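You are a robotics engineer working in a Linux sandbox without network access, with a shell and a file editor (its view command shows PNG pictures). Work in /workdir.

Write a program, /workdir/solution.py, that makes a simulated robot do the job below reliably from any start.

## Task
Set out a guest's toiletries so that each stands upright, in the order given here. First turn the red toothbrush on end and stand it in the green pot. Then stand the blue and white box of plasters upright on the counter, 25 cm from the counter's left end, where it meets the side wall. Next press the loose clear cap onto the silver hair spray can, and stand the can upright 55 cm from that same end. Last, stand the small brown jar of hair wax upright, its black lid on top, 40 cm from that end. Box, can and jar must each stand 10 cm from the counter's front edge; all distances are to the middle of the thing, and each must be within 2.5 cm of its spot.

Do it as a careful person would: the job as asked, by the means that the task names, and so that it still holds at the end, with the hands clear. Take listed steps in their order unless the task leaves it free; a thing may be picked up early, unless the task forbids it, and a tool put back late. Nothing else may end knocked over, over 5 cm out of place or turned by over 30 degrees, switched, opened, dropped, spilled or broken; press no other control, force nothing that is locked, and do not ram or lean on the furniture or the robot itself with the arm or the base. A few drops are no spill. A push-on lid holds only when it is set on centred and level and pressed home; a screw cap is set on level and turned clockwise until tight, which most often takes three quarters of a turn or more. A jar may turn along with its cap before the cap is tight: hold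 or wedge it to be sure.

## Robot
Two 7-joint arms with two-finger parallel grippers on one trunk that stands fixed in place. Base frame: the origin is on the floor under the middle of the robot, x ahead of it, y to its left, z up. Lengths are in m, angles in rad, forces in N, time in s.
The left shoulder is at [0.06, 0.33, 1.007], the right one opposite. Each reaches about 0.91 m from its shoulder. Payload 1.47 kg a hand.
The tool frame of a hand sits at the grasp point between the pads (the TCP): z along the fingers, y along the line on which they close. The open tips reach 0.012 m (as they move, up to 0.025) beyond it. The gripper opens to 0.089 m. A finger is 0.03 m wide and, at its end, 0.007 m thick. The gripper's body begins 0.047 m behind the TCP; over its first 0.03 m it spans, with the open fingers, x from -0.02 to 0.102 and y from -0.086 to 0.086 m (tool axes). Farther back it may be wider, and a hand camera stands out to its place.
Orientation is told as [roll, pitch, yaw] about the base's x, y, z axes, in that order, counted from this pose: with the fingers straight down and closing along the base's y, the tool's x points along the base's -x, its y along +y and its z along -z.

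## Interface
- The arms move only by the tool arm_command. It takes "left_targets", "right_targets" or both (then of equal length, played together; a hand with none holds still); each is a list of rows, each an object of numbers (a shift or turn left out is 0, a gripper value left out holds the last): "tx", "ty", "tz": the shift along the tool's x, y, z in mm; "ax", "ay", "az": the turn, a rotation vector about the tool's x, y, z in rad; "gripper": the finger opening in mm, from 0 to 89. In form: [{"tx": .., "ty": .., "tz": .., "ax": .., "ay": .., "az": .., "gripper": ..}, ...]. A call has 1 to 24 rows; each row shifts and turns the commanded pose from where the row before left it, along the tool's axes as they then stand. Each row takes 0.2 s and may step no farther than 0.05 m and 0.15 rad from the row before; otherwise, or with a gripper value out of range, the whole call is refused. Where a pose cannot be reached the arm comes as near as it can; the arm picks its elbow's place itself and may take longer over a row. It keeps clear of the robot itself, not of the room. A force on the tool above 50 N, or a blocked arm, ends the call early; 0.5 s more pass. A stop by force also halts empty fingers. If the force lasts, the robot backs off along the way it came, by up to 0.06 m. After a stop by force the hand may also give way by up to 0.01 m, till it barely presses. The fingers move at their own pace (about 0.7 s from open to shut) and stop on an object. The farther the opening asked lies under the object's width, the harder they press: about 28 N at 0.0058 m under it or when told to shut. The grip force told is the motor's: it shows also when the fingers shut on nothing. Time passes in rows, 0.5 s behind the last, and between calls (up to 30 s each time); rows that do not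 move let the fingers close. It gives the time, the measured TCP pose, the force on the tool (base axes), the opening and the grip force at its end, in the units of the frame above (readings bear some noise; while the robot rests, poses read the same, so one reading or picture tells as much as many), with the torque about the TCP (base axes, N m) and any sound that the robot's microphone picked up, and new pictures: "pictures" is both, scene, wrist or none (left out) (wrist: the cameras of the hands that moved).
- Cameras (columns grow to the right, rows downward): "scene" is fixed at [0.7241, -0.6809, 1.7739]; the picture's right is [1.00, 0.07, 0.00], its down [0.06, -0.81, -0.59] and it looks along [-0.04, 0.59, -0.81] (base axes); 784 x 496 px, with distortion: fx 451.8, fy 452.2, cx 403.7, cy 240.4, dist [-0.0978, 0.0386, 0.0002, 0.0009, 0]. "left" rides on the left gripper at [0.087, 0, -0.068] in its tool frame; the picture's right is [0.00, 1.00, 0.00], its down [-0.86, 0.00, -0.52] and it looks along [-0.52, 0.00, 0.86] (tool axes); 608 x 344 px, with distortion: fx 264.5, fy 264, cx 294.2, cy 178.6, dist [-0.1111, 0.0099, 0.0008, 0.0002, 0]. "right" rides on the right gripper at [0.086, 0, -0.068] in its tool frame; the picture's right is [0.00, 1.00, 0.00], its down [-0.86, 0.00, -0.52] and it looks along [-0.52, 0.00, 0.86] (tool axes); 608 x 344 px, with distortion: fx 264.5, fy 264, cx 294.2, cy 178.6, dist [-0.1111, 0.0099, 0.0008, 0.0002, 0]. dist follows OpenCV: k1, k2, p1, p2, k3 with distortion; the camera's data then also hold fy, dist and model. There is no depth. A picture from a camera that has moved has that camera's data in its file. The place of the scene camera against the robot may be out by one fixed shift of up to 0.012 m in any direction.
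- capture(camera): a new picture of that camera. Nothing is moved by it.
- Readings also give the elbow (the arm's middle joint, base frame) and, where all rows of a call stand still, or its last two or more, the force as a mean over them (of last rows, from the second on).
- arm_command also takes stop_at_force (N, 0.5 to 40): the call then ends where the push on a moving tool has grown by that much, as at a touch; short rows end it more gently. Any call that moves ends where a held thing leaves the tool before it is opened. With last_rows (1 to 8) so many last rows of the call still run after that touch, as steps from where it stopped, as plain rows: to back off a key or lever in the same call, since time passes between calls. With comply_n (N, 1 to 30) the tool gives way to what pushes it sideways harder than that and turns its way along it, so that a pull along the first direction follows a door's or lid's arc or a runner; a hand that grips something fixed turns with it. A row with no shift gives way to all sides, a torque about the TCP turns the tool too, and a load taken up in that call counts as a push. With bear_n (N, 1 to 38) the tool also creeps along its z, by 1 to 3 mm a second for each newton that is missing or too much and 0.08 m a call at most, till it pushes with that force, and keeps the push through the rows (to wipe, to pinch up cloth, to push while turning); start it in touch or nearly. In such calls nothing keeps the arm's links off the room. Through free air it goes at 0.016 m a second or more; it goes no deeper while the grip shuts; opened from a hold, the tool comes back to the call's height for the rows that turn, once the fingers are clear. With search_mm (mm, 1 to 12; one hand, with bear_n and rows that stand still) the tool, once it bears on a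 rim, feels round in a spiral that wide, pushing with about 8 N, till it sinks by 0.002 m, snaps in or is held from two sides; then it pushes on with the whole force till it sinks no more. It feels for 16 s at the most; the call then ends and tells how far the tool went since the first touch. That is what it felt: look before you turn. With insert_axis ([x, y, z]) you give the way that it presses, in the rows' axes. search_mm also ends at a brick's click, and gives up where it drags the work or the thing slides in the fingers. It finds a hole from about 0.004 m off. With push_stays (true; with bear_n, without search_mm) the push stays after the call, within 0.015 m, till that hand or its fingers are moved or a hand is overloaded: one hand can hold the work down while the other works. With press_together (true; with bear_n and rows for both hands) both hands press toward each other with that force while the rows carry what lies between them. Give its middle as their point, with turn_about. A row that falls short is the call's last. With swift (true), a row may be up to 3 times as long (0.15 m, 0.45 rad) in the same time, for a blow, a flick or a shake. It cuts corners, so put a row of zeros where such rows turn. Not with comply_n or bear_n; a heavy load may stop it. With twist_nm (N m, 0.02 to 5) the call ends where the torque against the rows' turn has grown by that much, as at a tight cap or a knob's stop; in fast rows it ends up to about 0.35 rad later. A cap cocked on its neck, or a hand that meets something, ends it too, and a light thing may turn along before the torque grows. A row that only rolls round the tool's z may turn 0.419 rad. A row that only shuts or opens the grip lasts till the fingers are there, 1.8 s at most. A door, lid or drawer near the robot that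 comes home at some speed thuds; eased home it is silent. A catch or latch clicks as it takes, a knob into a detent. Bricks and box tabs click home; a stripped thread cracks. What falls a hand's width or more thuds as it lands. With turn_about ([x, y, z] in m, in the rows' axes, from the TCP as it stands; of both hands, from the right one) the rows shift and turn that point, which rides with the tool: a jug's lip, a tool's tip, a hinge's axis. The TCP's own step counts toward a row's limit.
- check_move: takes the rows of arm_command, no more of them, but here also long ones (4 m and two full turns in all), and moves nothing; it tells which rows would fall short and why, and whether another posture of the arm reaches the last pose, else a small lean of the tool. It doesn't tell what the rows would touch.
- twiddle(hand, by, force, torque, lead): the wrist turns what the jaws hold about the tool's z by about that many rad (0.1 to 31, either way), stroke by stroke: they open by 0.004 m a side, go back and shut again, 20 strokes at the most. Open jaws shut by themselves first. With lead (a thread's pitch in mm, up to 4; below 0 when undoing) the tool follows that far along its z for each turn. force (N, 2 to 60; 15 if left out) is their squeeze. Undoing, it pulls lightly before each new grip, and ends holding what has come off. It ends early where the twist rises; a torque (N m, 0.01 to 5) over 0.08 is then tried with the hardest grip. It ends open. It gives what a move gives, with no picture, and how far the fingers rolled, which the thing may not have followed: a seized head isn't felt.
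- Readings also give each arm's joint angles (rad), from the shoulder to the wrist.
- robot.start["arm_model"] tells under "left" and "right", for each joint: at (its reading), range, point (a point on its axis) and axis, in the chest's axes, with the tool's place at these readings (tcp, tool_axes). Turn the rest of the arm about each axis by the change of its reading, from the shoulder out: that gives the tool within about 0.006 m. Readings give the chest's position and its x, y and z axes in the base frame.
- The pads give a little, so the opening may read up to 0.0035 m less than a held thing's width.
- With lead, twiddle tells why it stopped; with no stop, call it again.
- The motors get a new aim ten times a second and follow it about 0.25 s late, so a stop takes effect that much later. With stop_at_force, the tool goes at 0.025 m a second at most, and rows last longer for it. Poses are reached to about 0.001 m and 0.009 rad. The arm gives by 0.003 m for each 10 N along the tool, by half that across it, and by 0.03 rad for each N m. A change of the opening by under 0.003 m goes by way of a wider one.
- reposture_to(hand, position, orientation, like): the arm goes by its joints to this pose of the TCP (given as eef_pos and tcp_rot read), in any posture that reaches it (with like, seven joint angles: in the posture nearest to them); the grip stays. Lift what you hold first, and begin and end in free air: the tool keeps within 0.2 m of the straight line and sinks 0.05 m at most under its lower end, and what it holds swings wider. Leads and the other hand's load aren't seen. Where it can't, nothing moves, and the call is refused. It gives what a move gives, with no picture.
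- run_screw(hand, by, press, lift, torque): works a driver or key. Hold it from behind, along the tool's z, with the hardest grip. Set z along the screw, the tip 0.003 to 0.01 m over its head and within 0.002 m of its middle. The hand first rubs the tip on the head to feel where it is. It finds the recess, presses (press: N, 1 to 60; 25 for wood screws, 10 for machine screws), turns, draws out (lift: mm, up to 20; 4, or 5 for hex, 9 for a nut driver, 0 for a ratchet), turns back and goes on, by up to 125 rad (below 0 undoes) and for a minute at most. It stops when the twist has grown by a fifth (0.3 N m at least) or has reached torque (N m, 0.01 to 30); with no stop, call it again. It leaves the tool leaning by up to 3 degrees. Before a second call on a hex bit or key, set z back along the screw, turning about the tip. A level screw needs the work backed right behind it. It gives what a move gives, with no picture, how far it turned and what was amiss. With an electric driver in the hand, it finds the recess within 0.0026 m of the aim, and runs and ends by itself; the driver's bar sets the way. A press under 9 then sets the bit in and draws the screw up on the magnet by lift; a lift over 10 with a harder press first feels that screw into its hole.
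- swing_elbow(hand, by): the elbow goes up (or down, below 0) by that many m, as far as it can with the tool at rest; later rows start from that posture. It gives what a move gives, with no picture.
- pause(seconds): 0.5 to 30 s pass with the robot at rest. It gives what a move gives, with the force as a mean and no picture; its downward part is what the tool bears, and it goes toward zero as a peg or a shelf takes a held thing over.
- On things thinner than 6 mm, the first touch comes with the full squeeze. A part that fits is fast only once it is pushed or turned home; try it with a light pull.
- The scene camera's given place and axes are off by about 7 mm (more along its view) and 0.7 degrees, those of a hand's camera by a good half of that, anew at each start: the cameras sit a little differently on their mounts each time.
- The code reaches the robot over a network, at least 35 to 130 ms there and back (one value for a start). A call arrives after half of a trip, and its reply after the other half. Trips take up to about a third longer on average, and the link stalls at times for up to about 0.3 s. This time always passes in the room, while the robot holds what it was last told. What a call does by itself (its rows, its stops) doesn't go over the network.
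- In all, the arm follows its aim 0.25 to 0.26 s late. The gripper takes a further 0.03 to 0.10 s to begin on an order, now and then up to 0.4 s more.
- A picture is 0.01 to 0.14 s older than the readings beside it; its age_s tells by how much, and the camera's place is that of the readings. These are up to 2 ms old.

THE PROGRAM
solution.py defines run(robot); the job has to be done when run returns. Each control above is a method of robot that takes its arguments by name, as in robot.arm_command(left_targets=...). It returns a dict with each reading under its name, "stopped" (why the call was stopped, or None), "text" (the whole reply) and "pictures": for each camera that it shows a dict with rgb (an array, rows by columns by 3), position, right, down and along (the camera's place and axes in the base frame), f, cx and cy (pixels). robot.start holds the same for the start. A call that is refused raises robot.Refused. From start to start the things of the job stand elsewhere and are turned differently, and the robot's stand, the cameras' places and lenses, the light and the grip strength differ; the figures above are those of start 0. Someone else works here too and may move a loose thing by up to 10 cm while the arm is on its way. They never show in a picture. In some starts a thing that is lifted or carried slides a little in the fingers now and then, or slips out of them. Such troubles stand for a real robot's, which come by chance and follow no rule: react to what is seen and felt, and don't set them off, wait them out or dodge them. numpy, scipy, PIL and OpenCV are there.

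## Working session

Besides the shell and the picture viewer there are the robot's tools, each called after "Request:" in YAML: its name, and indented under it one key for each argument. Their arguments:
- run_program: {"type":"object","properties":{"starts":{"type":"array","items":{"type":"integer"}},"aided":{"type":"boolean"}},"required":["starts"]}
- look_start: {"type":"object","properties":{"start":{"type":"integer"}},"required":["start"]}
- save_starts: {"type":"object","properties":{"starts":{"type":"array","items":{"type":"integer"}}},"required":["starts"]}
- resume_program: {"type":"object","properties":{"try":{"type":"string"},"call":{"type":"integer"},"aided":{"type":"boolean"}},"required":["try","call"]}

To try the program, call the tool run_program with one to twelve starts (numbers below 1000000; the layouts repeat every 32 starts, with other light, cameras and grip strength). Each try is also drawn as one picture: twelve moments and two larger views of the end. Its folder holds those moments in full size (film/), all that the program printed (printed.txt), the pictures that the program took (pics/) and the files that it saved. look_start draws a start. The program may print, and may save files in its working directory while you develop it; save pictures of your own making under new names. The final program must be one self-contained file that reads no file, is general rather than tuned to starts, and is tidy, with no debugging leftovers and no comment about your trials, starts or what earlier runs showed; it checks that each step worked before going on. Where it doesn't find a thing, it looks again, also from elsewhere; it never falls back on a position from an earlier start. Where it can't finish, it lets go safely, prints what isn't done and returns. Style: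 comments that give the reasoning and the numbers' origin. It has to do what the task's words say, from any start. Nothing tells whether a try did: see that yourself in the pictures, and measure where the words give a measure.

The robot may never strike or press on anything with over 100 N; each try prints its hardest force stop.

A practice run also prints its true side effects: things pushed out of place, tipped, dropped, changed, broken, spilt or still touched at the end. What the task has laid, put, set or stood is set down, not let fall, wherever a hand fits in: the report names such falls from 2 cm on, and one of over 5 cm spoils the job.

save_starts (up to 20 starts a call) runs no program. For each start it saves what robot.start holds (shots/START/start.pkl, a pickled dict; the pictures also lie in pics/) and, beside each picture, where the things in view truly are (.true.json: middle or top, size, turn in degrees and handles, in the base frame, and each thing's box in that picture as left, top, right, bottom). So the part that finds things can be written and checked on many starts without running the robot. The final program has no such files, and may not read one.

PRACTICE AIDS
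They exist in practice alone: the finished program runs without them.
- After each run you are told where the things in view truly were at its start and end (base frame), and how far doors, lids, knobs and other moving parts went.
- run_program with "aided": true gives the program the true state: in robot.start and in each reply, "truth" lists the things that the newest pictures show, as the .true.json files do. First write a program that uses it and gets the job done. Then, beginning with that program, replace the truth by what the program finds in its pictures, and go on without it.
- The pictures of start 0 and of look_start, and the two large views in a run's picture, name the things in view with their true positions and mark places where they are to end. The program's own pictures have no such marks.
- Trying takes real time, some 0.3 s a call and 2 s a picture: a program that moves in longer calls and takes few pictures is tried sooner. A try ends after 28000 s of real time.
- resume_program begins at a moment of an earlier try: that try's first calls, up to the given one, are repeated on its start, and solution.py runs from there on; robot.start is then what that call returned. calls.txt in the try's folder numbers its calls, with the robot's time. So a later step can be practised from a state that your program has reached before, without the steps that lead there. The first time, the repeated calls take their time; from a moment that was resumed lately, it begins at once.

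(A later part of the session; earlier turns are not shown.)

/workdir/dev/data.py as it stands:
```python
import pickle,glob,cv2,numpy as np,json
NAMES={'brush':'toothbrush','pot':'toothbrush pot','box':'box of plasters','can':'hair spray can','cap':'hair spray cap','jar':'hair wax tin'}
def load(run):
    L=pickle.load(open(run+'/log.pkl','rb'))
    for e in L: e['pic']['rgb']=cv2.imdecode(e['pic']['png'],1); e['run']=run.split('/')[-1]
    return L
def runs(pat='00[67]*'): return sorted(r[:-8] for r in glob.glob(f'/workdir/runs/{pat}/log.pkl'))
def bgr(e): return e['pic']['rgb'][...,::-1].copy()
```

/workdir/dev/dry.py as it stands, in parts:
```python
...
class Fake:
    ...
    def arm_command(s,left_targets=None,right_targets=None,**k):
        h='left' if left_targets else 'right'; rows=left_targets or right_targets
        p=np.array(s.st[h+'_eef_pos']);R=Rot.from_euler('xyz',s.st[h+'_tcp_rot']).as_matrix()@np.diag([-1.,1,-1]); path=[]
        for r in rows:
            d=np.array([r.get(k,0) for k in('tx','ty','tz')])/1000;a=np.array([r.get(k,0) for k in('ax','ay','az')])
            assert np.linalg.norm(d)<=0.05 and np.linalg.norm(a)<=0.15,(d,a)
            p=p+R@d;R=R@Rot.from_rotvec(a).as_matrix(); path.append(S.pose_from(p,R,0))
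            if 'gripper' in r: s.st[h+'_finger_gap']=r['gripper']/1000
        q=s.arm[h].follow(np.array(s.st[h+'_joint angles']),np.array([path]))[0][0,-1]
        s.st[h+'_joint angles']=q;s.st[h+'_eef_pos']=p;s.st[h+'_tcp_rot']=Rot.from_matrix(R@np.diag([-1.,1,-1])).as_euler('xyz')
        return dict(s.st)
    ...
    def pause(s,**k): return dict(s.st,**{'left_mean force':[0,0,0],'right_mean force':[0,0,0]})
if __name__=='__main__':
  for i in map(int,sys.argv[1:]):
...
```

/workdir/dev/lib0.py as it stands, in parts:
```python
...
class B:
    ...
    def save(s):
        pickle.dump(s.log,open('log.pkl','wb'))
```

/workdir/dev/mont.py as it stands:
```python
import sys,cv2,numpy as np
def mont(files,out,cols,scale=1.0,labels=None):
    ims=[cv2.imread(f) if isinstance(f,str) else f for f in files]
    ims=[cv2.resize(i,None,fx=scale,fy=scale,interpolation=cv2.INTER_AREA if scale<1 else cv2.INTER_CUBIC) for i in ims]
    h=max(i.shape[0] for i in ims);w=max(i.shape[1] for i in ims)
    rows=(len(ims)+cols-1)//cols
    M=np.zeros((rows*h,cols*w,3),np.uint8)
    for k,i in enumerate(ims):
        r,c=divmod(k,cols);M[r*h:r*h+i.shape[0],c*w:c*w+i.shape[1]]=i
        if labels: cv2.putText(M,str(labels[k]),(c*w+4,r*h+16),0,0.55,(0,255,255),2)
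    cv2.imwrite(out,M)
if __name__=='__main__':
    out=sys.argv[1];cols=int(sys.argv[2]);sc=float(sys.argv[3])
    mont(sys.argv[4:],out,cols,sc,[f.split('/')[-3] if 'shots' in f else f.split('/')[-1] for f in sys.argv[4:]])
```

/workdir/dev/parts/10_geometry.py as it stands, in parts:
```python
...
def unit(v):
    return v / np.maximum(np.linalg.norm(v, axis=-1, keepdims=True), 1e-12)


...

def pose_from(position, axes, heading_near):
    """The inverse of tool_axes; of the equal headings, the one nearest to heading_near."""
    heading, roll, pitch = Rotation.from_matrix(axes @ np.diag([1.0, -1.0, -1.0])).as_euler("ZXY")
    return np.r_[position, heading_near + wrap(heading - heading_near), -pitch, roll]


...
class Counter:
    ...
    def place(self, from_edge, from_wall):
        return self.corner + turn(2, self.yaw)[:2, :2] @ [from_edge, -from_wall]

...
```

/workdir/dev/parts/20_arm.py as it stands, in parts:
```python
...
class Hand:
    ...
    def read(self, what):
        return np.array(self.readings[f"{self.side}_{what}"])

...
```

View /workdir/dev/m1.png

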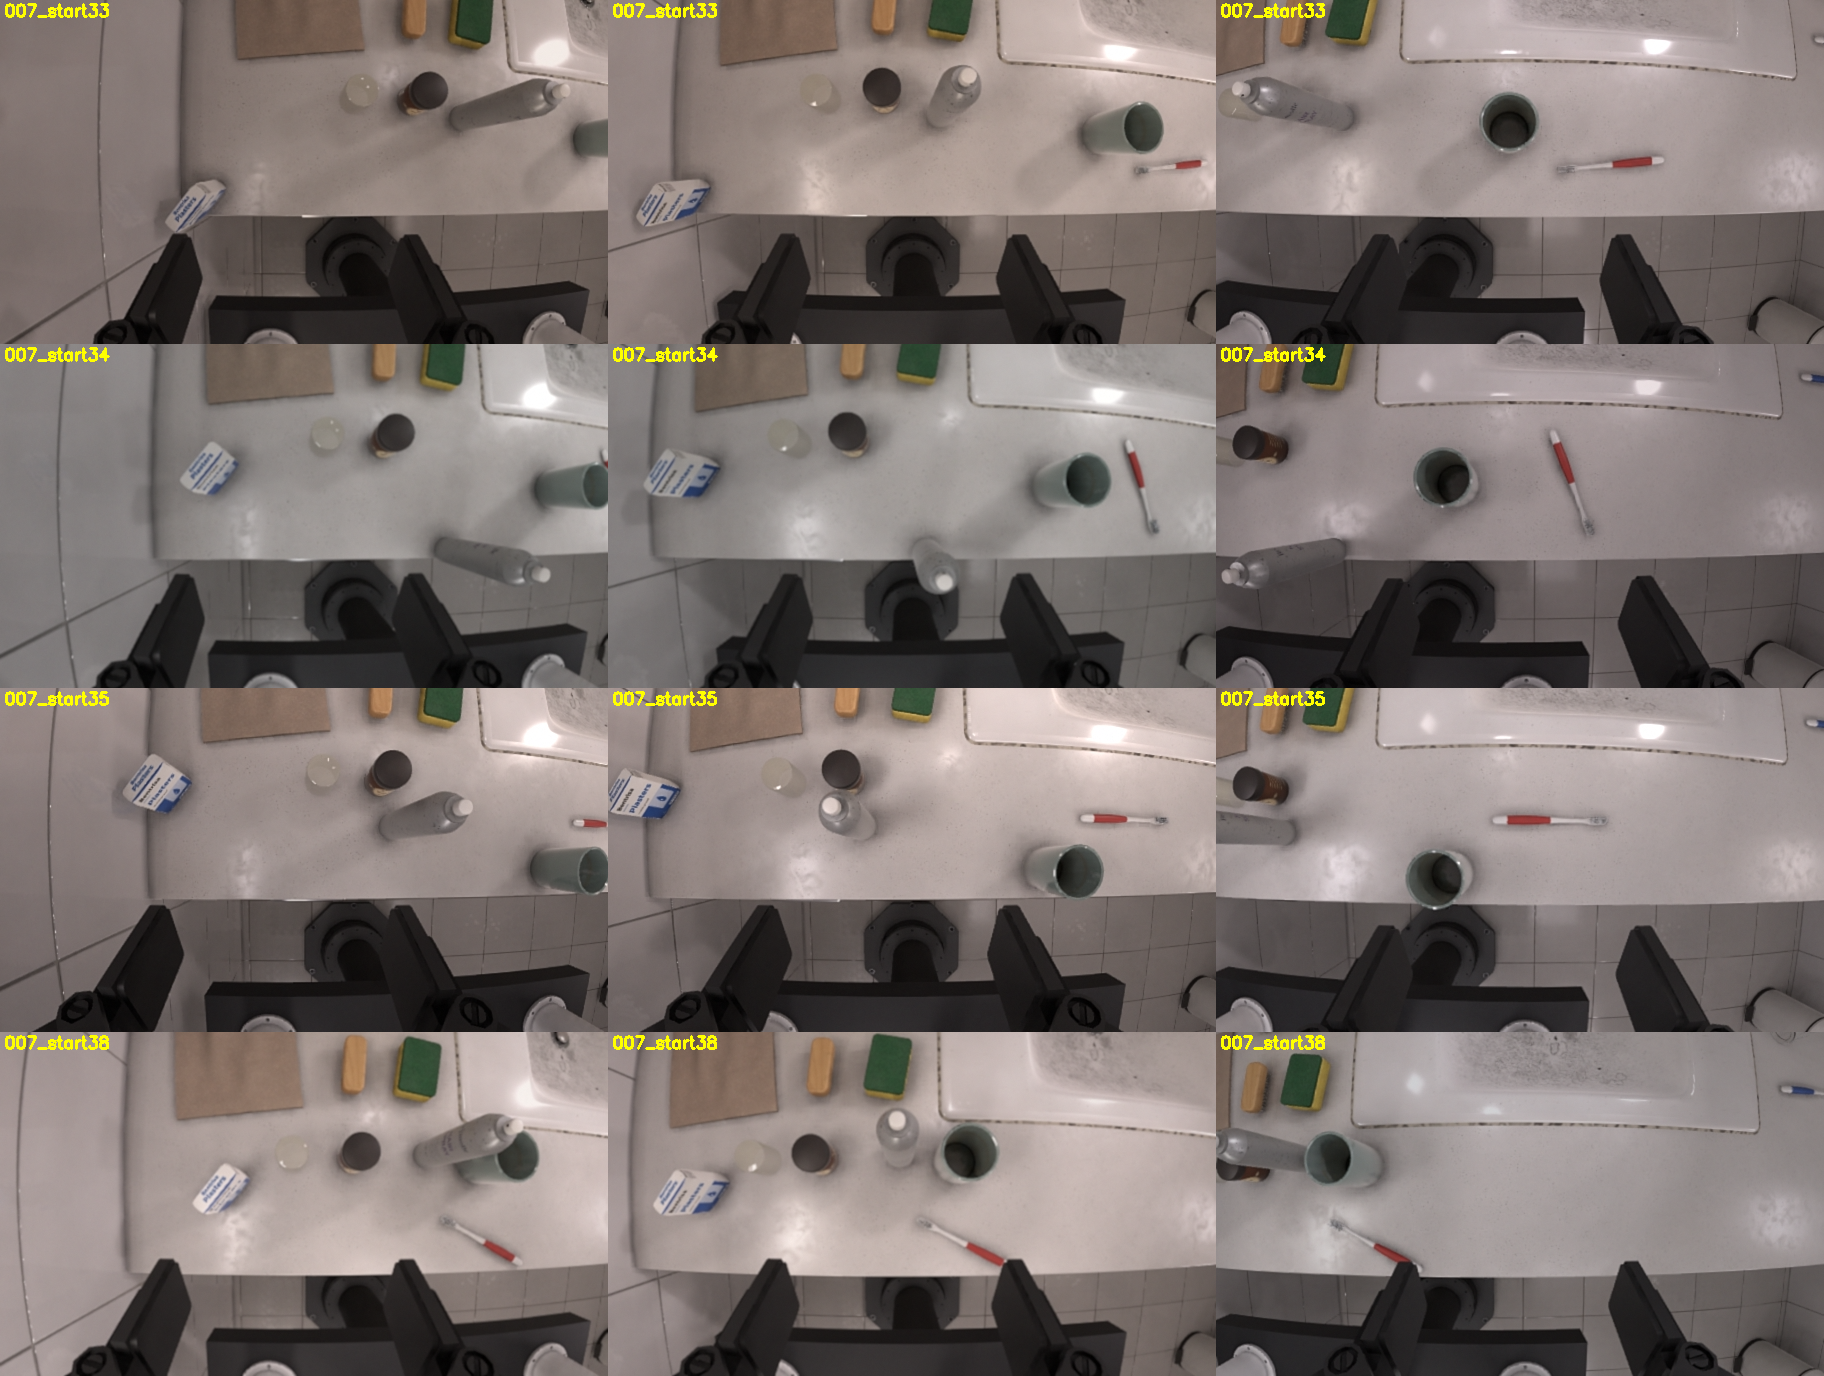

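```bash
cd /workdir; python3 dev/mont.py dev/m1.png 3 0.8 shots/{1,2,7}/pics/000_left.png shots/{1,2,7}/pics/000_right.png shots/{11,12,17}/pics/000_left.png; python3 - <<'E'
import cv2,numpy as np
im=cv2.imread('/workdir/shots/2/pics/000_left.png')[200:,60:540]
im=(255*(im/255.)**0.6).astype(np.uint8)
a=cv2.imread('/workdir/dev/m1.png'); b=cv2.resize(im,None,fx=3,fy=3,interpolation=cv2.INTER_CUBIC)
o=np.zeros((a.shape[0]+b.shape[0],a.shape[1],3),np.uint8); o[:a.shape[0]]=a; o[a.shape[0]:,:b.shape[1]]=b; cv2.imwrite('/workdir/dev/m1.png',o)
E
```

```text
(no output)
```

View /workdir/dev/m1.png

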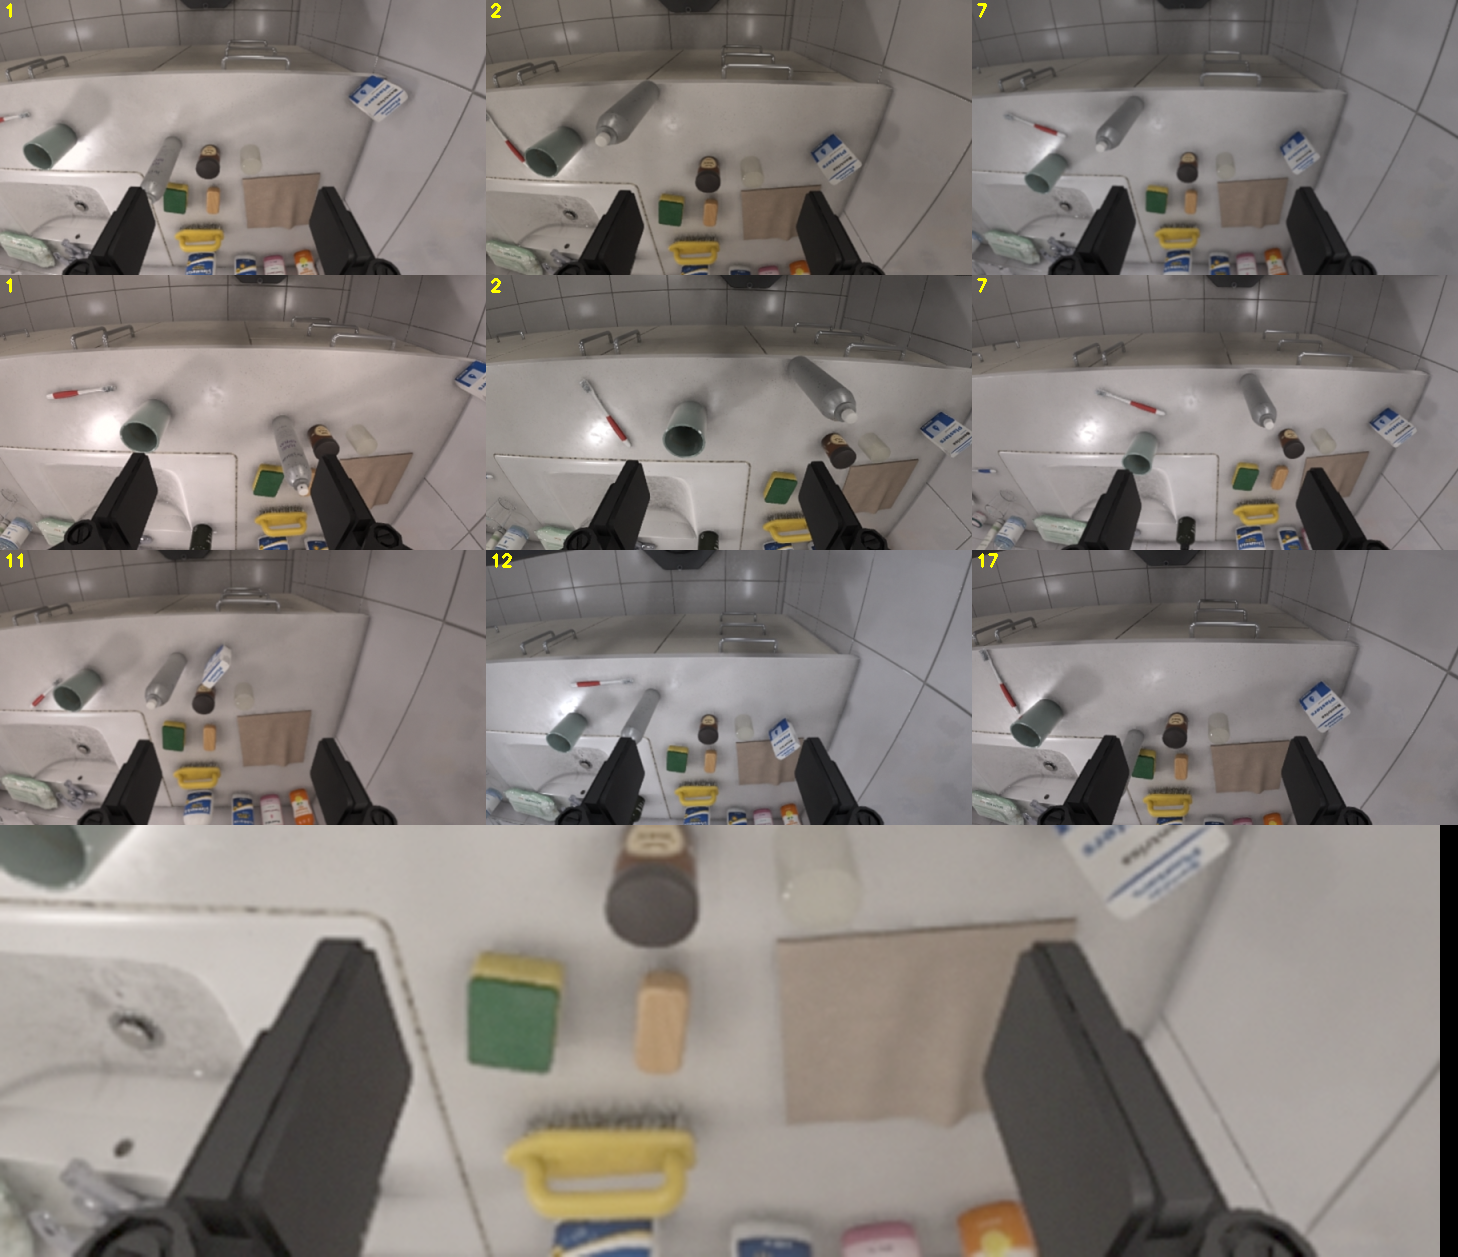

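```bash
cd /workdir/dev; python3 - <<'E'
from data import *; from mont import mont
ims=[];lab=[]
for r in ['007_start33','007_start39','007_start40']:
    L=load('/workdir/runs/'+r)
    for n in ['hover cap','lifted cap','carried cap','on can','after can']:
        e=[e for e in L if e['note']==n][0]; ims.append(bgr(e)); lab.append(n)
order=[i+5*j for i in range(5) for j in range(3)]
mont([ims[k] for k in order],'m1.png',3,0.9,[lab[k] for k in order])
E
```

```text
(no output)
```

View /workdir/dev/m1.png

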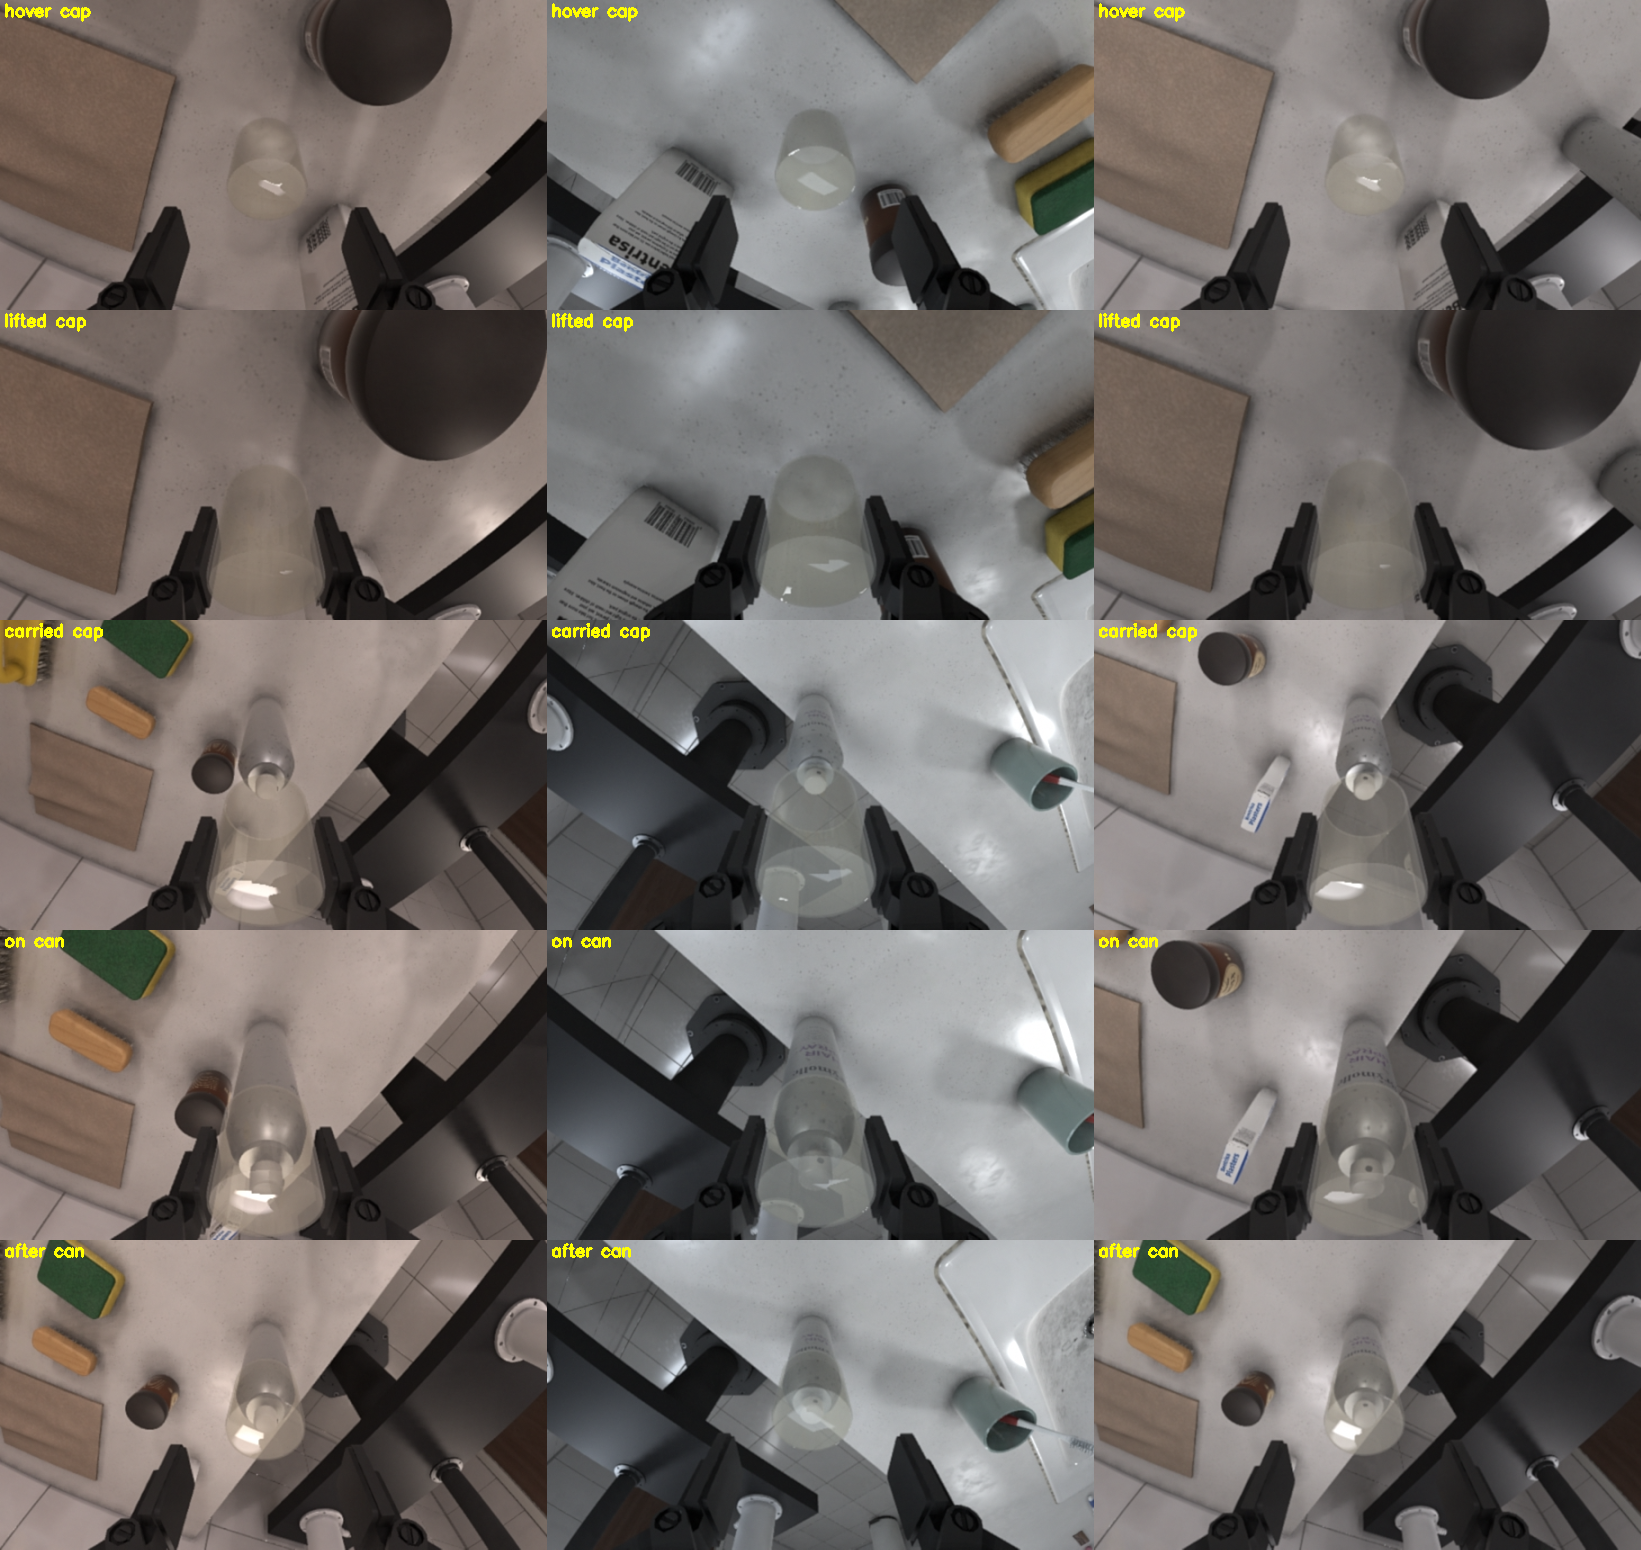

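```bash
cd /workdir/dev; cat > parts/40_view.py <<'E'
# ---------------------------------------------------------------------------
# Pictures: edges and colours, and each camera's true place on its hand
# ---------------------------------------------------------------------------

CANVAS = (760, 440)     # holds a hand camera's picture once its distortion is taken out


def blurred(image, sigma):
    return cv2.GaussianBlur(image, (0, 0), sigma)


def edge_field(channels):
    """Per pixel, the direction of the edge there as (cos, sin) of twice its normal's angle.
    The length is near 1 on the ridge of any edge well above the grain, faint or strong, so
    the clear cap counts as much as the black lid. Soft shadows are filtered out."""
    sharp = blurred(channels, 1.0) - blurred(channels, 3.5)
    gx, gy = (cv2.Sobel(sharp, -1, *order).reshape(*channels.shape[:2], -1) for order in ((1, 0), (0, 1)))
    grain = np.median(np.hypot(gx, gy)[100:-100:3, 100:-100:3], axis=(0, 1)) + 1e-4
    gx, gy = gx / grain, gy / grain
    field = blurred(np.dstack([(gx * gx - gy * gy).sum(-1), 2 * (gx * gy).sum(-1)]), 0.7)
    power = blurred((gx * gx + gy * gy).sum(-1), 0.7)
    return field / (cv2.dilate(power, np.ones((9, 9))) + EDGE_FLOOR)[..., None]

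EDGE_FLOOR = 10.0


def climb(score, start, steps, rounds):
    """Maximise a score of many parameter sets at once, by a pattern search that halves its steps."""
    pattern = np.array(list(product((0, -1, 1), repeat=len(steps)))) * steps
    best = np.array(start, float)
    for _ in range(rounds):
        for _ in range(6):
            choice = np.argmax(score(best + pattern))
            best = best + pattern[choice]
            if choice == 0:
                break
        pattern = pattern / 2
    return best


class View:
    """A hand camera's picture, undistorted, with the camera's corrected place."""

    def __init__(self, picture, tool, gap, mount=np.zeros(6)):
        self.tool, self.gap, self.focal = tool, gap, picture["f"]
        given = np.array([picture["right"], picture["down"], picture["along"]]).T
        self.position = picture["position"] + tool[1] @ mount[:3]
        self.axes = Rotation.from_rotvec(tool[1] @ mount[3:]).as_matrix() @ given
        lens = np.array([[picture["f"], 0, picture["cx"]], [0, picture["fy"], picture["cy"]], [0, 0, 1]])
        ideal = np.array([[self.focal, 0, CANVAS[0] / 2], [0, self.focal, CANVAS[1] / 2], [0, 0, 1]])
        u, v = cv2.initUndistortRectifyMap(lens, np.array(picture["dist"]), None, ideal, CANVAS, cv2.CV_32FC1)
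        height, width = picture["rgb"].shape[:2]
        self.shown = ((u > 2) & (u < width - 3) & (v > 2) & (v < height - 3)).astype(np.float32)
        rgb = cv2.remap(picture["rgb"].astype(np.float32), u, v, cv2.INTER_CUBIC, borderMode=cv2.BORDER_REFLECT)
        # The counter is the largest pale surface in view: its colour is taken as grey of level 1.
        pixels = rgb[self.shown > 0][::7]
        pale = pixels[pixels.sum(1) > np.percentile(pixels.sum(1), 45)]
        self.rgb = np.maximum(rgb, 0) / np.median(pale, axis=0)
        red, green, blue = np.moveaxis(self.rgb, -1, 0)
        self.channels = np.dstack([(red + green + blue) / 3, red - green, (red + green) / 2 - blue])
        self.edges = edge_field(self.channels)

    def project(self, points):
        """Pixels of points (..., 3); those behind the camera land outside the picture."""
        local = (points - self.position) @ self.axes
        return local[..., :2] / np.maximum(local[..., 2:], 1e-4) * self.focal + np.divide(CANVAS, 2)


def sample(image, pixels):
    """Values of an image at pixels (..., 2), interpolated; zero outside."""
    flat = np.clip(pixels, -9, 9999).astype(np.float32).reshape(-1, 2)
    rows = np.resize(flat, (-(-len(flat) // 1024), 1024, 2))     # remap takes only so many columns
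    values = cv2.remap(image, rows, None, cv2.INTER_LINEAR)
    return values.reshape((-1,) + image.shape[2:])[:len(flat)].reshape(pixels.shape[:-1] + image.shape[2:])


def edge_support(field, begin, end):
    """How well the field's edges run along short pieces of line given in pixels (1 at best),
    and the pieces' lengths."""
    dx, dy = np.moveaxis(end - begin, -1, 0)
    values = sample(field, (begin + end) / 2)
    square = dx * dx + dy * dy + 1e-9
    return (values[..., 0] * (dy * dy - dx * dx) - values[..., 1] * 2 * dx * dy) / square, np.sqrt(square)
E
cat > vis.py <<'E'
import sys; sys.path.insert(0,'/workdir/dev')
from data import *
import glob
def build(upto='4'):
    src=''.join(open(f).read()+'\n\n' for f in sorted(glob.glob('/workdir/dev/parts/[1-4]*.py')))
    g={'__name__':'vis_'}; import types; m=types.ModuleType('vis_'); sys.modules['vis_']=m; exec(compile(src,'all','exec'),m.__dict__); open('/tmp/all.py','w').write(src); return m
S=build()
from scipy.spatial.transform import Rotation
def tool(st,side): return np.array(st[side+'_eef_pos']),Rotation.from_euler('xyz',st[side+'_tcp_rot']).as_matrix()@np.diag([-1.,1,-1])
def start(i): return pickle.load(open(f'/workdir/shots/{i}/start.pkl','rb'))
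def start_truth(i):
    T={}
    for c in ['scene','left','right']:
        for t in json.load(open(f'/workdir/shots/{i}/pics/000_{c}.true.json'))['things']:
            if t['name']=='toothbrush pot' and 'centre' not in t: t=dict(t,centre=[t['top'][0],t['top'][1],.866],yaw=0)
            T.setdefault(t['name'],t)
    j=T['hair wax tin']['centre']; T.setdefault('hair spray cap',dict(name='hair spray cap',centre=[j[0],j[1]+.1,.846],yaw=0))
    return T
def show(v): return np.ascontiguousarray(np.clip(v.rgb[...,::-1]*170,0,255).astype(np.uint8))
E
python3 - <<'E'
from vis import *; from mont import mont
import time
out=[]
L=load('/workdir/runs/007_start33')
for e in [[e for e in L if e['note']==n][k] for n,k in (('survey',2),('carried cap',0),('lifted cap',0))]:
    t=time.time(); v=S.View(e['pic'],tool(e['state'],e['cam']),0.089); print(time.time()-t)
    m=np.hypot(*np.moveaxis(v.edges,-1,0)); a=np.arctan2(v.edges[...,1],v.edges[...,0])
    h=cv2.cvtColor(np.dstack([(a%(2*np.pi))/np.pi*90,np.full_like(a,200),m*255]).astype(np.uint8),cv2.COLOR_HSV2BGR)
    out+=[show(v),h]
mont(out,'m1.png',2)
E
```

```text
0.1758112907409668
0.1497025489807129
0.1677560806274414
```

View /workdir/dev/m1.png

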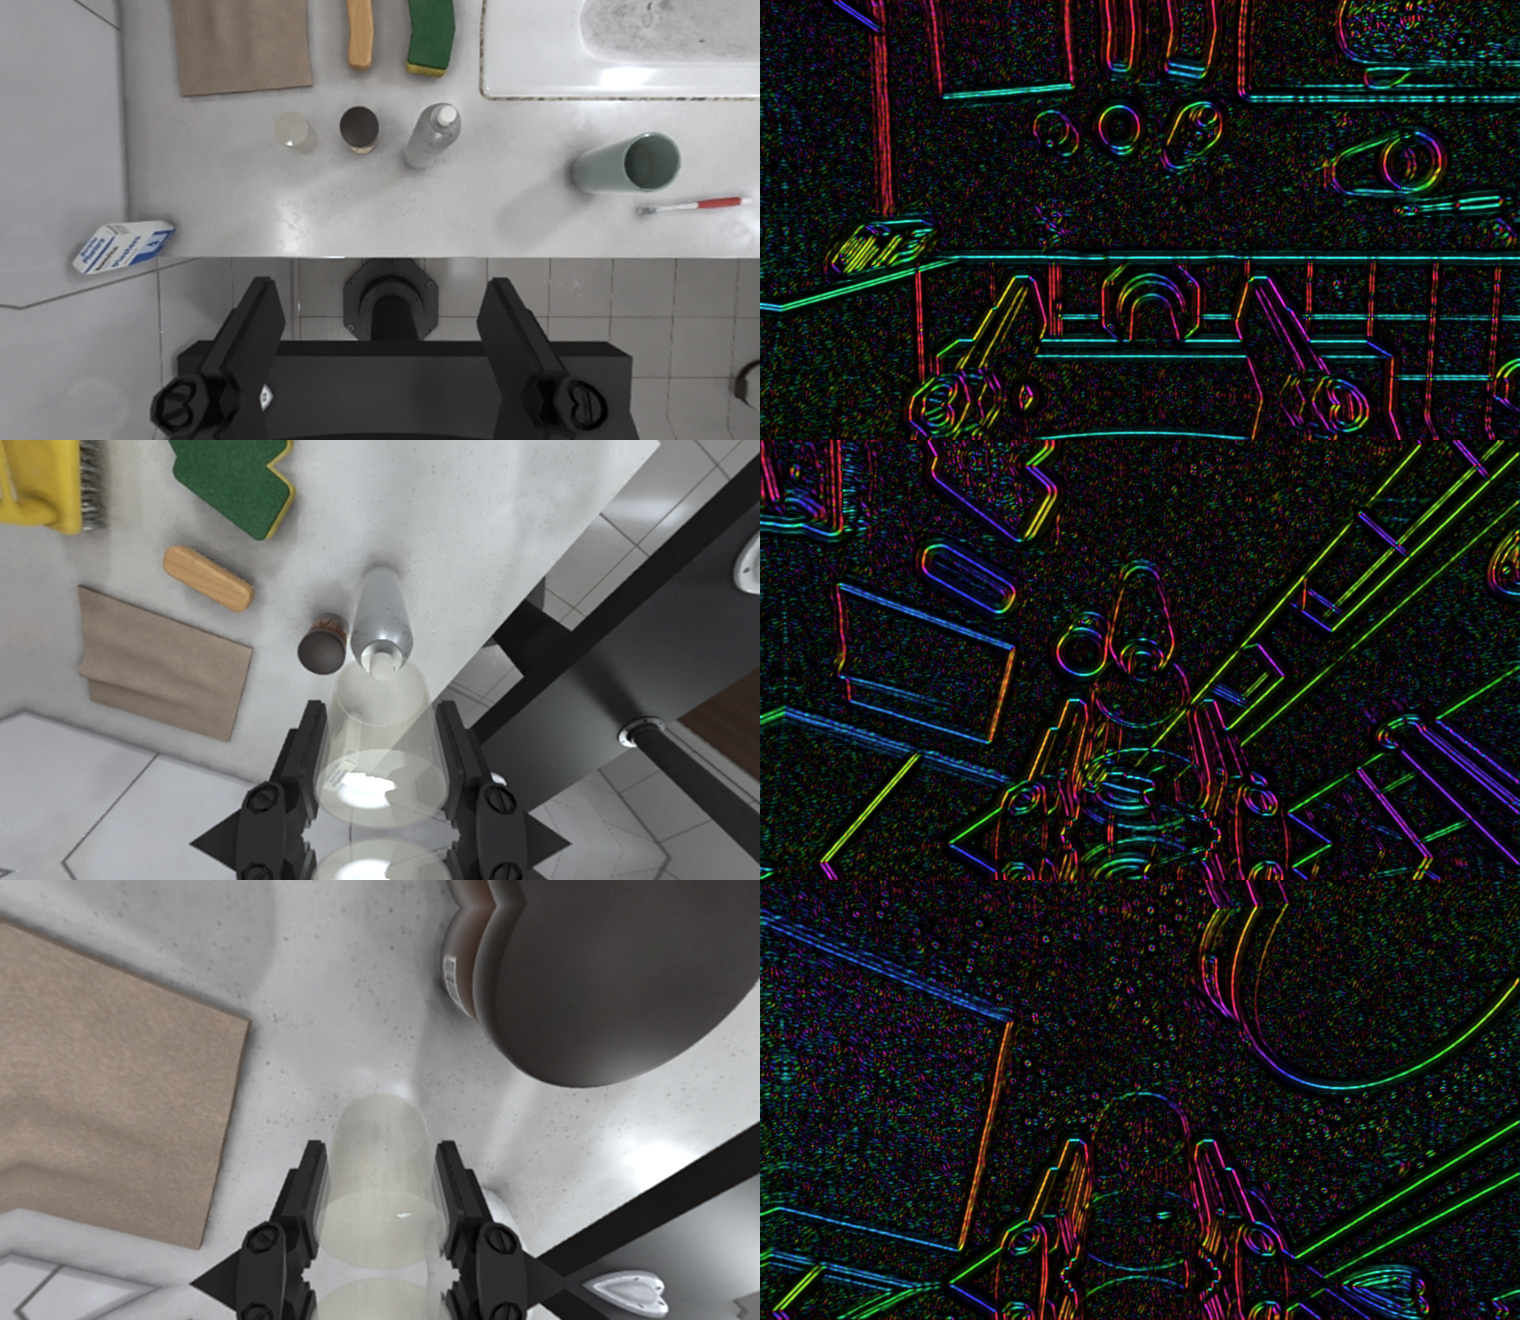

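```bash
cd /workdir/dev; cat > t_cal.py <<'E'
from vis import *; from mont import mont
def outline(gap,w=0.015,tip=0.012,t=0.007,dy=0,slope=0.0):
    segs=[]
    for s in(-1,1):
        i=gap/2+dy
        c=np.array([(w,s*(i+t+slope),tip-0.018),(w,s*(i+t),tip),(w,s*i,tip),(-w,s*i,tip),(-w,s*i,tip-0.03)])
        for a,b,n in zip(c[:-1],c[1:],(10,5,10,8)):
            p=a+np.linspace(0.1,0.9,n+1)[:,None]*(b-a); segs+=list(zip(p[:-1],p[1:]))
    return np.array(segs)
def proj_mount(v,pts,m):  # pts in tool frame, m (N,6)
    p,R=v.tool; c=R.T@(v.position-p); A=R.T@v.axes
    rot=Rotation.from_rotvec(m[:,3:]).as_matrix()@A
    loc=(pts.reshape(-1,3)[None]-(c+m[:,:3])[:,None])@rot
    return (loc[...,:2]/loc[...,2:]*v.focal+np.divide(S.CANVAS,2)).reshape((len(m),)+pts.shape[:-1]+(2,))
def cal(v,segs,rot=True):
    dark=S.edge_field(np.minimum(v.channels[...,:1],0.5)+0.0) if 0 else None
    lum=np.minimum(v.channels[...,0],0.45)
    g=S.blurred(lum,1.0); gx,gy=cv2.Sobel(g,-1,1,0),cv2.Sobel(g,-1,0,1); F=np.dstack([gx*gx-gy*gy,2*gx*gy]); F/= (np.hypot(F[...,0],F[...,1])**.5+1e-6)[...,None]; F*=v.shown[...,None]
    def sc(m,F):
        q=proj_mount(v,segs,m); return S.edge_support(F,q[...,0,:],q[...,1,:])[0].mean(1)
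    g=np.array(list(S.product(np.arange(-.012,.0121,.0015),repeat=3))); g=np.c_[g,0*g]
    m=g[np.argmax(sc(g,S.blurred(F,2)))]
    m=S.climb(lambda x:sc(np.c_[x,0*x],F),m[:3],[.001]*3,5); m=np.r_[m,0,0,0]
    return m,sc(m[None],F)[0],F
if __name__=='__main__':
    out=[];M=[]
    for i in range(32):
        st=start(i)
        for side in('left','right'):
            v=S.View(st['pictures'][side],tool(st,side),st[side+'_finger_gap']); segs=outline(v.gap)
            m,s,F=cal(v,segs); M.append(np.r_[m[:3]*1000,s])
            if i in(2,5,9):
                im=cv2.resize((255*(show(v)/255.)**.6).astype(np.uint8),None,fx=3,fy=3,interpolation=cv2.INTER_CUBIC)
                for a,b in proj_mount(v,segs,m[None])[0]: cv2.circle(im,tuple(np.round((a+.5)*3-.5).astype(int)),1,(0,0,255),-1)
                out.append(im[750:1170,480:1800])
    M=np.array(M); print(M.mean(0),M.std(0),M.min(0),M.max(0)); mont(out[:4],'m1.png',1)
E
python3 t_cal.py
```

```text
[0.05566406 0.24609375 2.765625   0.47732931] [3.57575517 2.38433289 3.57979628 0.04950933] [-7.25       -5.875      -7.8125      0.36093153] [ 6.5625     5.75      14.5        0.5856854]
```

View /workdir/dev/m1.png

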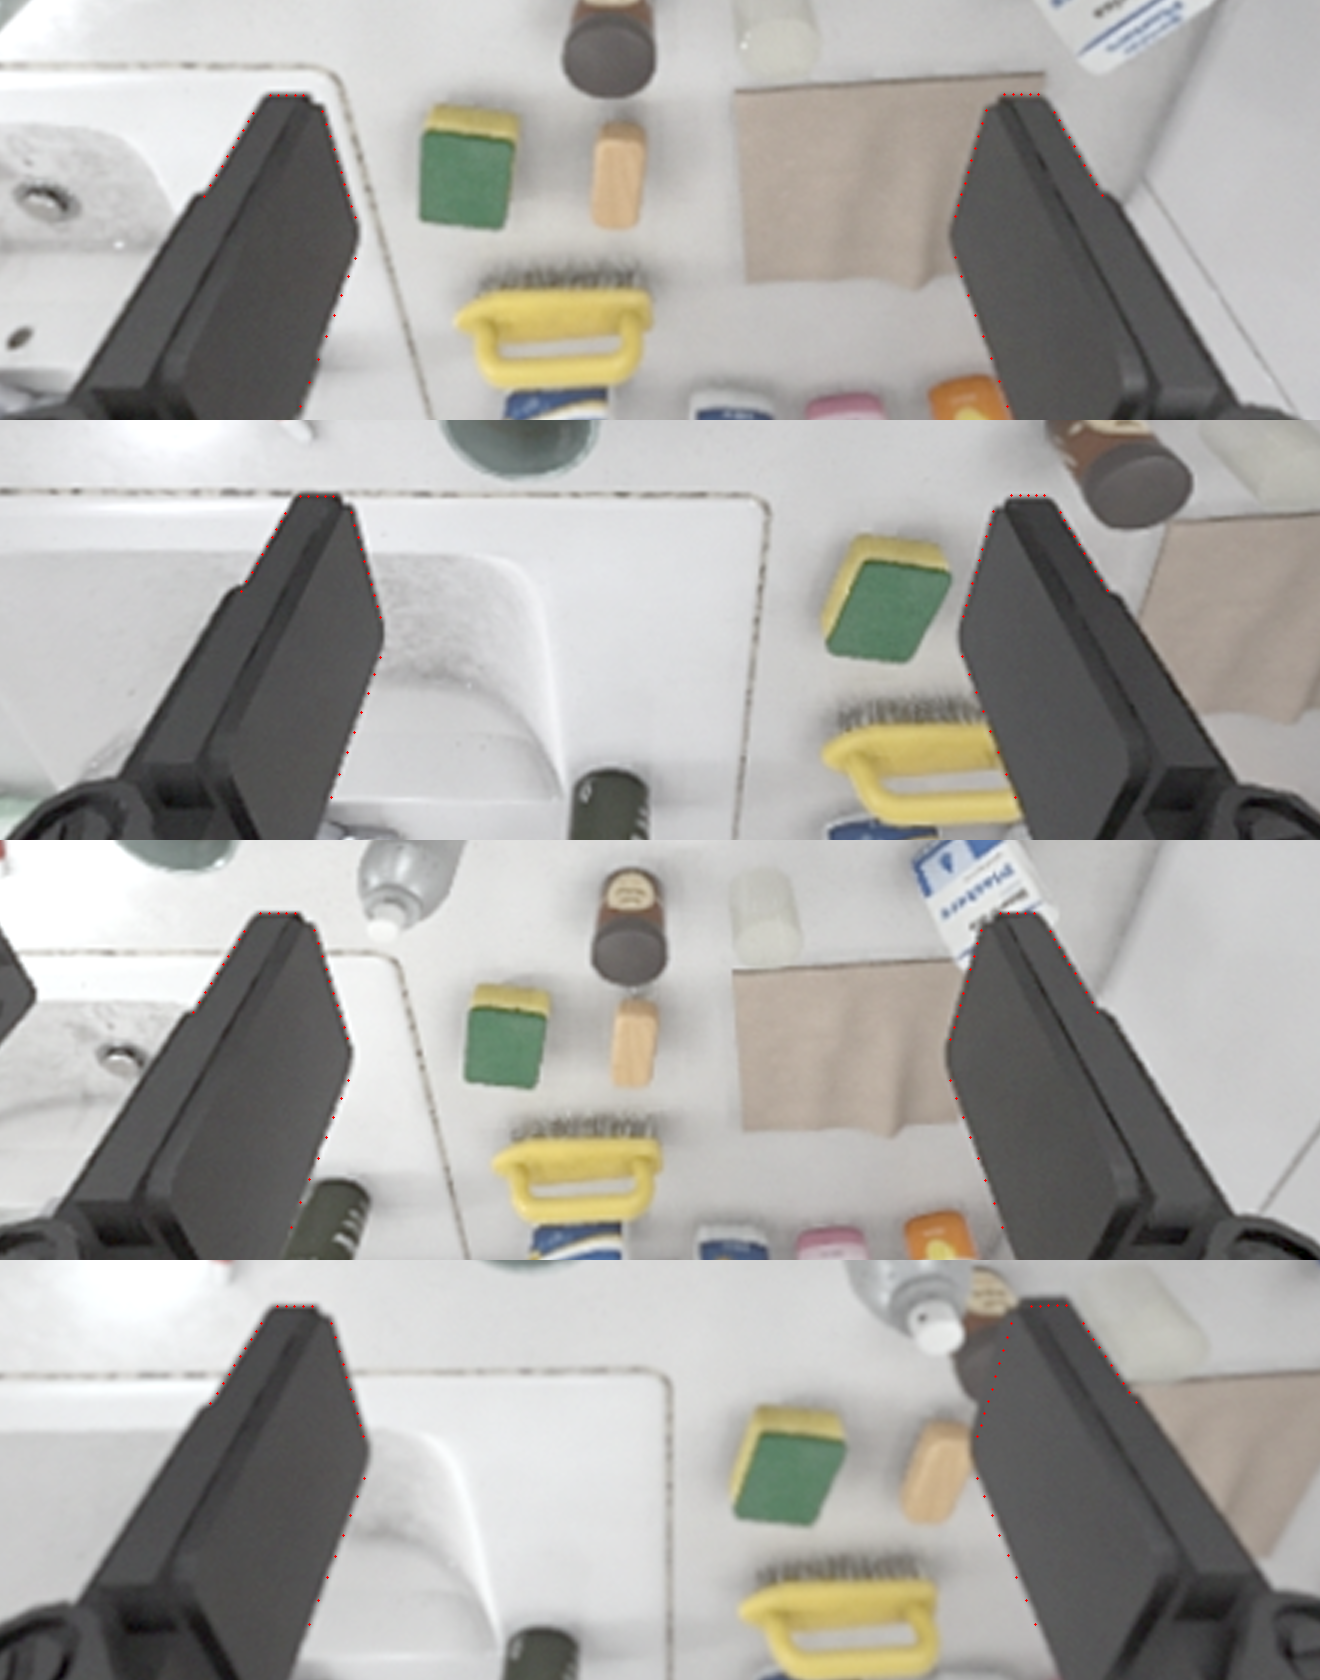

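```bash
cd /workdir/dev; cat > t_cal.py <<'E'
from vis import *; from mont import mont
def outline(gap,P):
    t,t2,tip,tipp,w2=P; segs=[]; w=0.015
    for s in(-1,1):
        i=gap/2
        for a,b,n in (((w,i+t,0.010),(w,i+t,-0.005),8),((w,i+t2,-0.010),(w,i+t2,-0.026),6),((w,i+0.002,tip),(w,i+0.006,tip),8),((0.012,i,tipp),(-0.011,i,tipp),10),((-w2,i,0.008),(-w2,i,-0.015),8)):
            p=np.linspace(a,b,n+1)*[1,s,1]; segs+=list(zip(p[:-1],p[1:]))
    return np.array(segs)
def proj_mount(v,pts,m):  # pts in tool frame, m (N,4)
    p,R=v.tool; c=R.T@(v.position-p); A=R.T@v.axes
    rot=Rotation.from_rotvec(m[:,3:]*S.unit(-c)).as_matrix()@A
    loc=(pts.reshape(-1,3)[None]-(c+m[:,:3])[:,None])@rot
    return (loc[...,:2]/loc[...,2:]*v.focal+np.divide(S.CANVAS,2)).reshape((len(m),)+pts.shape[:-1]+(2,))
def field(v):
    lum=np.minimum(v.channels[...,0],0.7)
    g=S.blurred(lum,1.0); gx,gy=cv2.Sobel(g,-1,1,0),cv2.Sobel(g,-1,0,1); F=np.dstack([gx*gx-gy*gy,2*gx*gy]); F/= (np.hypot(F[...,0],F[...,1])**.5+1e-6)[...,None]; return F*v.shown[...,None]
def sc(v,segs,m,F):
    q=proj_mount(v,segs,m); return S.edge_support(F,q[...,0,:],q[...,1,:])[0].mean(1)
V=[]
for i in range(32):
    st=start(i)
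    for side in('left','right'):
        v=S.View(st['pictures'][side],tool(st,side),st[side+'_finger_gap']); v.F=field(v); v.E=v.edges; del v.rgb,v.channels,v.shown; V.append(v)
P=np.array([.007,.009,.012,.011,.014])
g=np.array(list(S.product(np.arange(-.012,.0121,.0015),repeat=3))); g=np.c_[g,0*g[:,0]]
M=np.array([g[np.argmax(sc(v,outline(v.gap,P),g,S.blurred(v.F,2)))] for v in V])
for it in range(6):
    M=np.array([S.climb(lambda x:sc(v,outline(v.gap,P),x,v.F),m,[.001]*3+[.008],5) for v,m in zip(V,M)])
    print(np.round(P*1000,2),'mean',np.round(M.mean(0)*1000,2),'sd',np.round(M.std(0)*1000,2),np.mean([sc(v,outline(v.gap,P),m[None],v.F) for v,m in zip(V,M)]))
    M[:,[0,2]]-=M[:,[0,2]].mean(0)
    for k in range(5):
        c=P[k]+np.linspace(-.003,.003,31)/(1+it); s=[sum(sc(v,outline(v.gap,np.r_[P[:k],x,P[k+1:]]),m[None],v.F)[0] for v,m in zip(V,M)) for x in c]; P[k]=c[np.argmax(s)]
M2=np.array([S.climb(lambda x:sc(v,outline(v.gap,P),x,S.blurred(v.E,1)),m,[.001]*3+[.008],5) for v,m in zip(V,M)])
print(np.round((M2-M).mean(0)*1000,2),np.round((M2-M).std(0)*1000,2),np.round(np.abs(M2-M).max(0)*1000,2))
np.save('mounts.npy',M); print([round(v.gap,4) for v in V[:10]])
E
time python3 t_cal.py
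```

```text
[ 7.  9. 12. 11. 14.] mean [0.85 0.29 1.67 1.63] sd [3.4  2.33 3.53 4.56] 0.8987761329458975
[ 7.   8.2  9.2  9.8 14.6] mean [-0.02  0.26  0.08  1.41] sd [3.46 2.33 3.58 4.73] 1.0385474995405308
[ 7.1  8.2  9.1  9.7 14.5] mean [ 0.04  0.26 -0.05  1.29] sd [3.46 2.33 3.58 4.72] 1.0389885328364017
[ 7.1   8.13  9.1   9.7  14.5 ] mean [ 0.01  0.26 -0.03  1.38] sd [3.45 2.33 3.58 4.81] 1.0387179453504793
[ 7.05  8.13  9.1   9.75 14.5 ] mean [-0.01  0.26  0.    1.39] sd [3.45 2.33 3.58 4.79] 1.0389137238550044
[ 7.05  8.13  9.14  9.75 14.5 ] mean [-0.01  0.26  0.02  1.4 ] sd [3.45 2.33 3.59 4.66] 1.0394697213026465
[-0.05 -0.01 -0.18 -0.52] [0.07 0.04 0.14 1.3 ] [0.19 0.06 0.5  3.5 ]
[0.0887, 0.0886, 0.0888, 0.0888, 0.0891, 0.0887, 0.0887, 0.0886, 0.0888, 0.0887]
real	1m36.475s
user	1m35.237s
sys	0m2.463s
```

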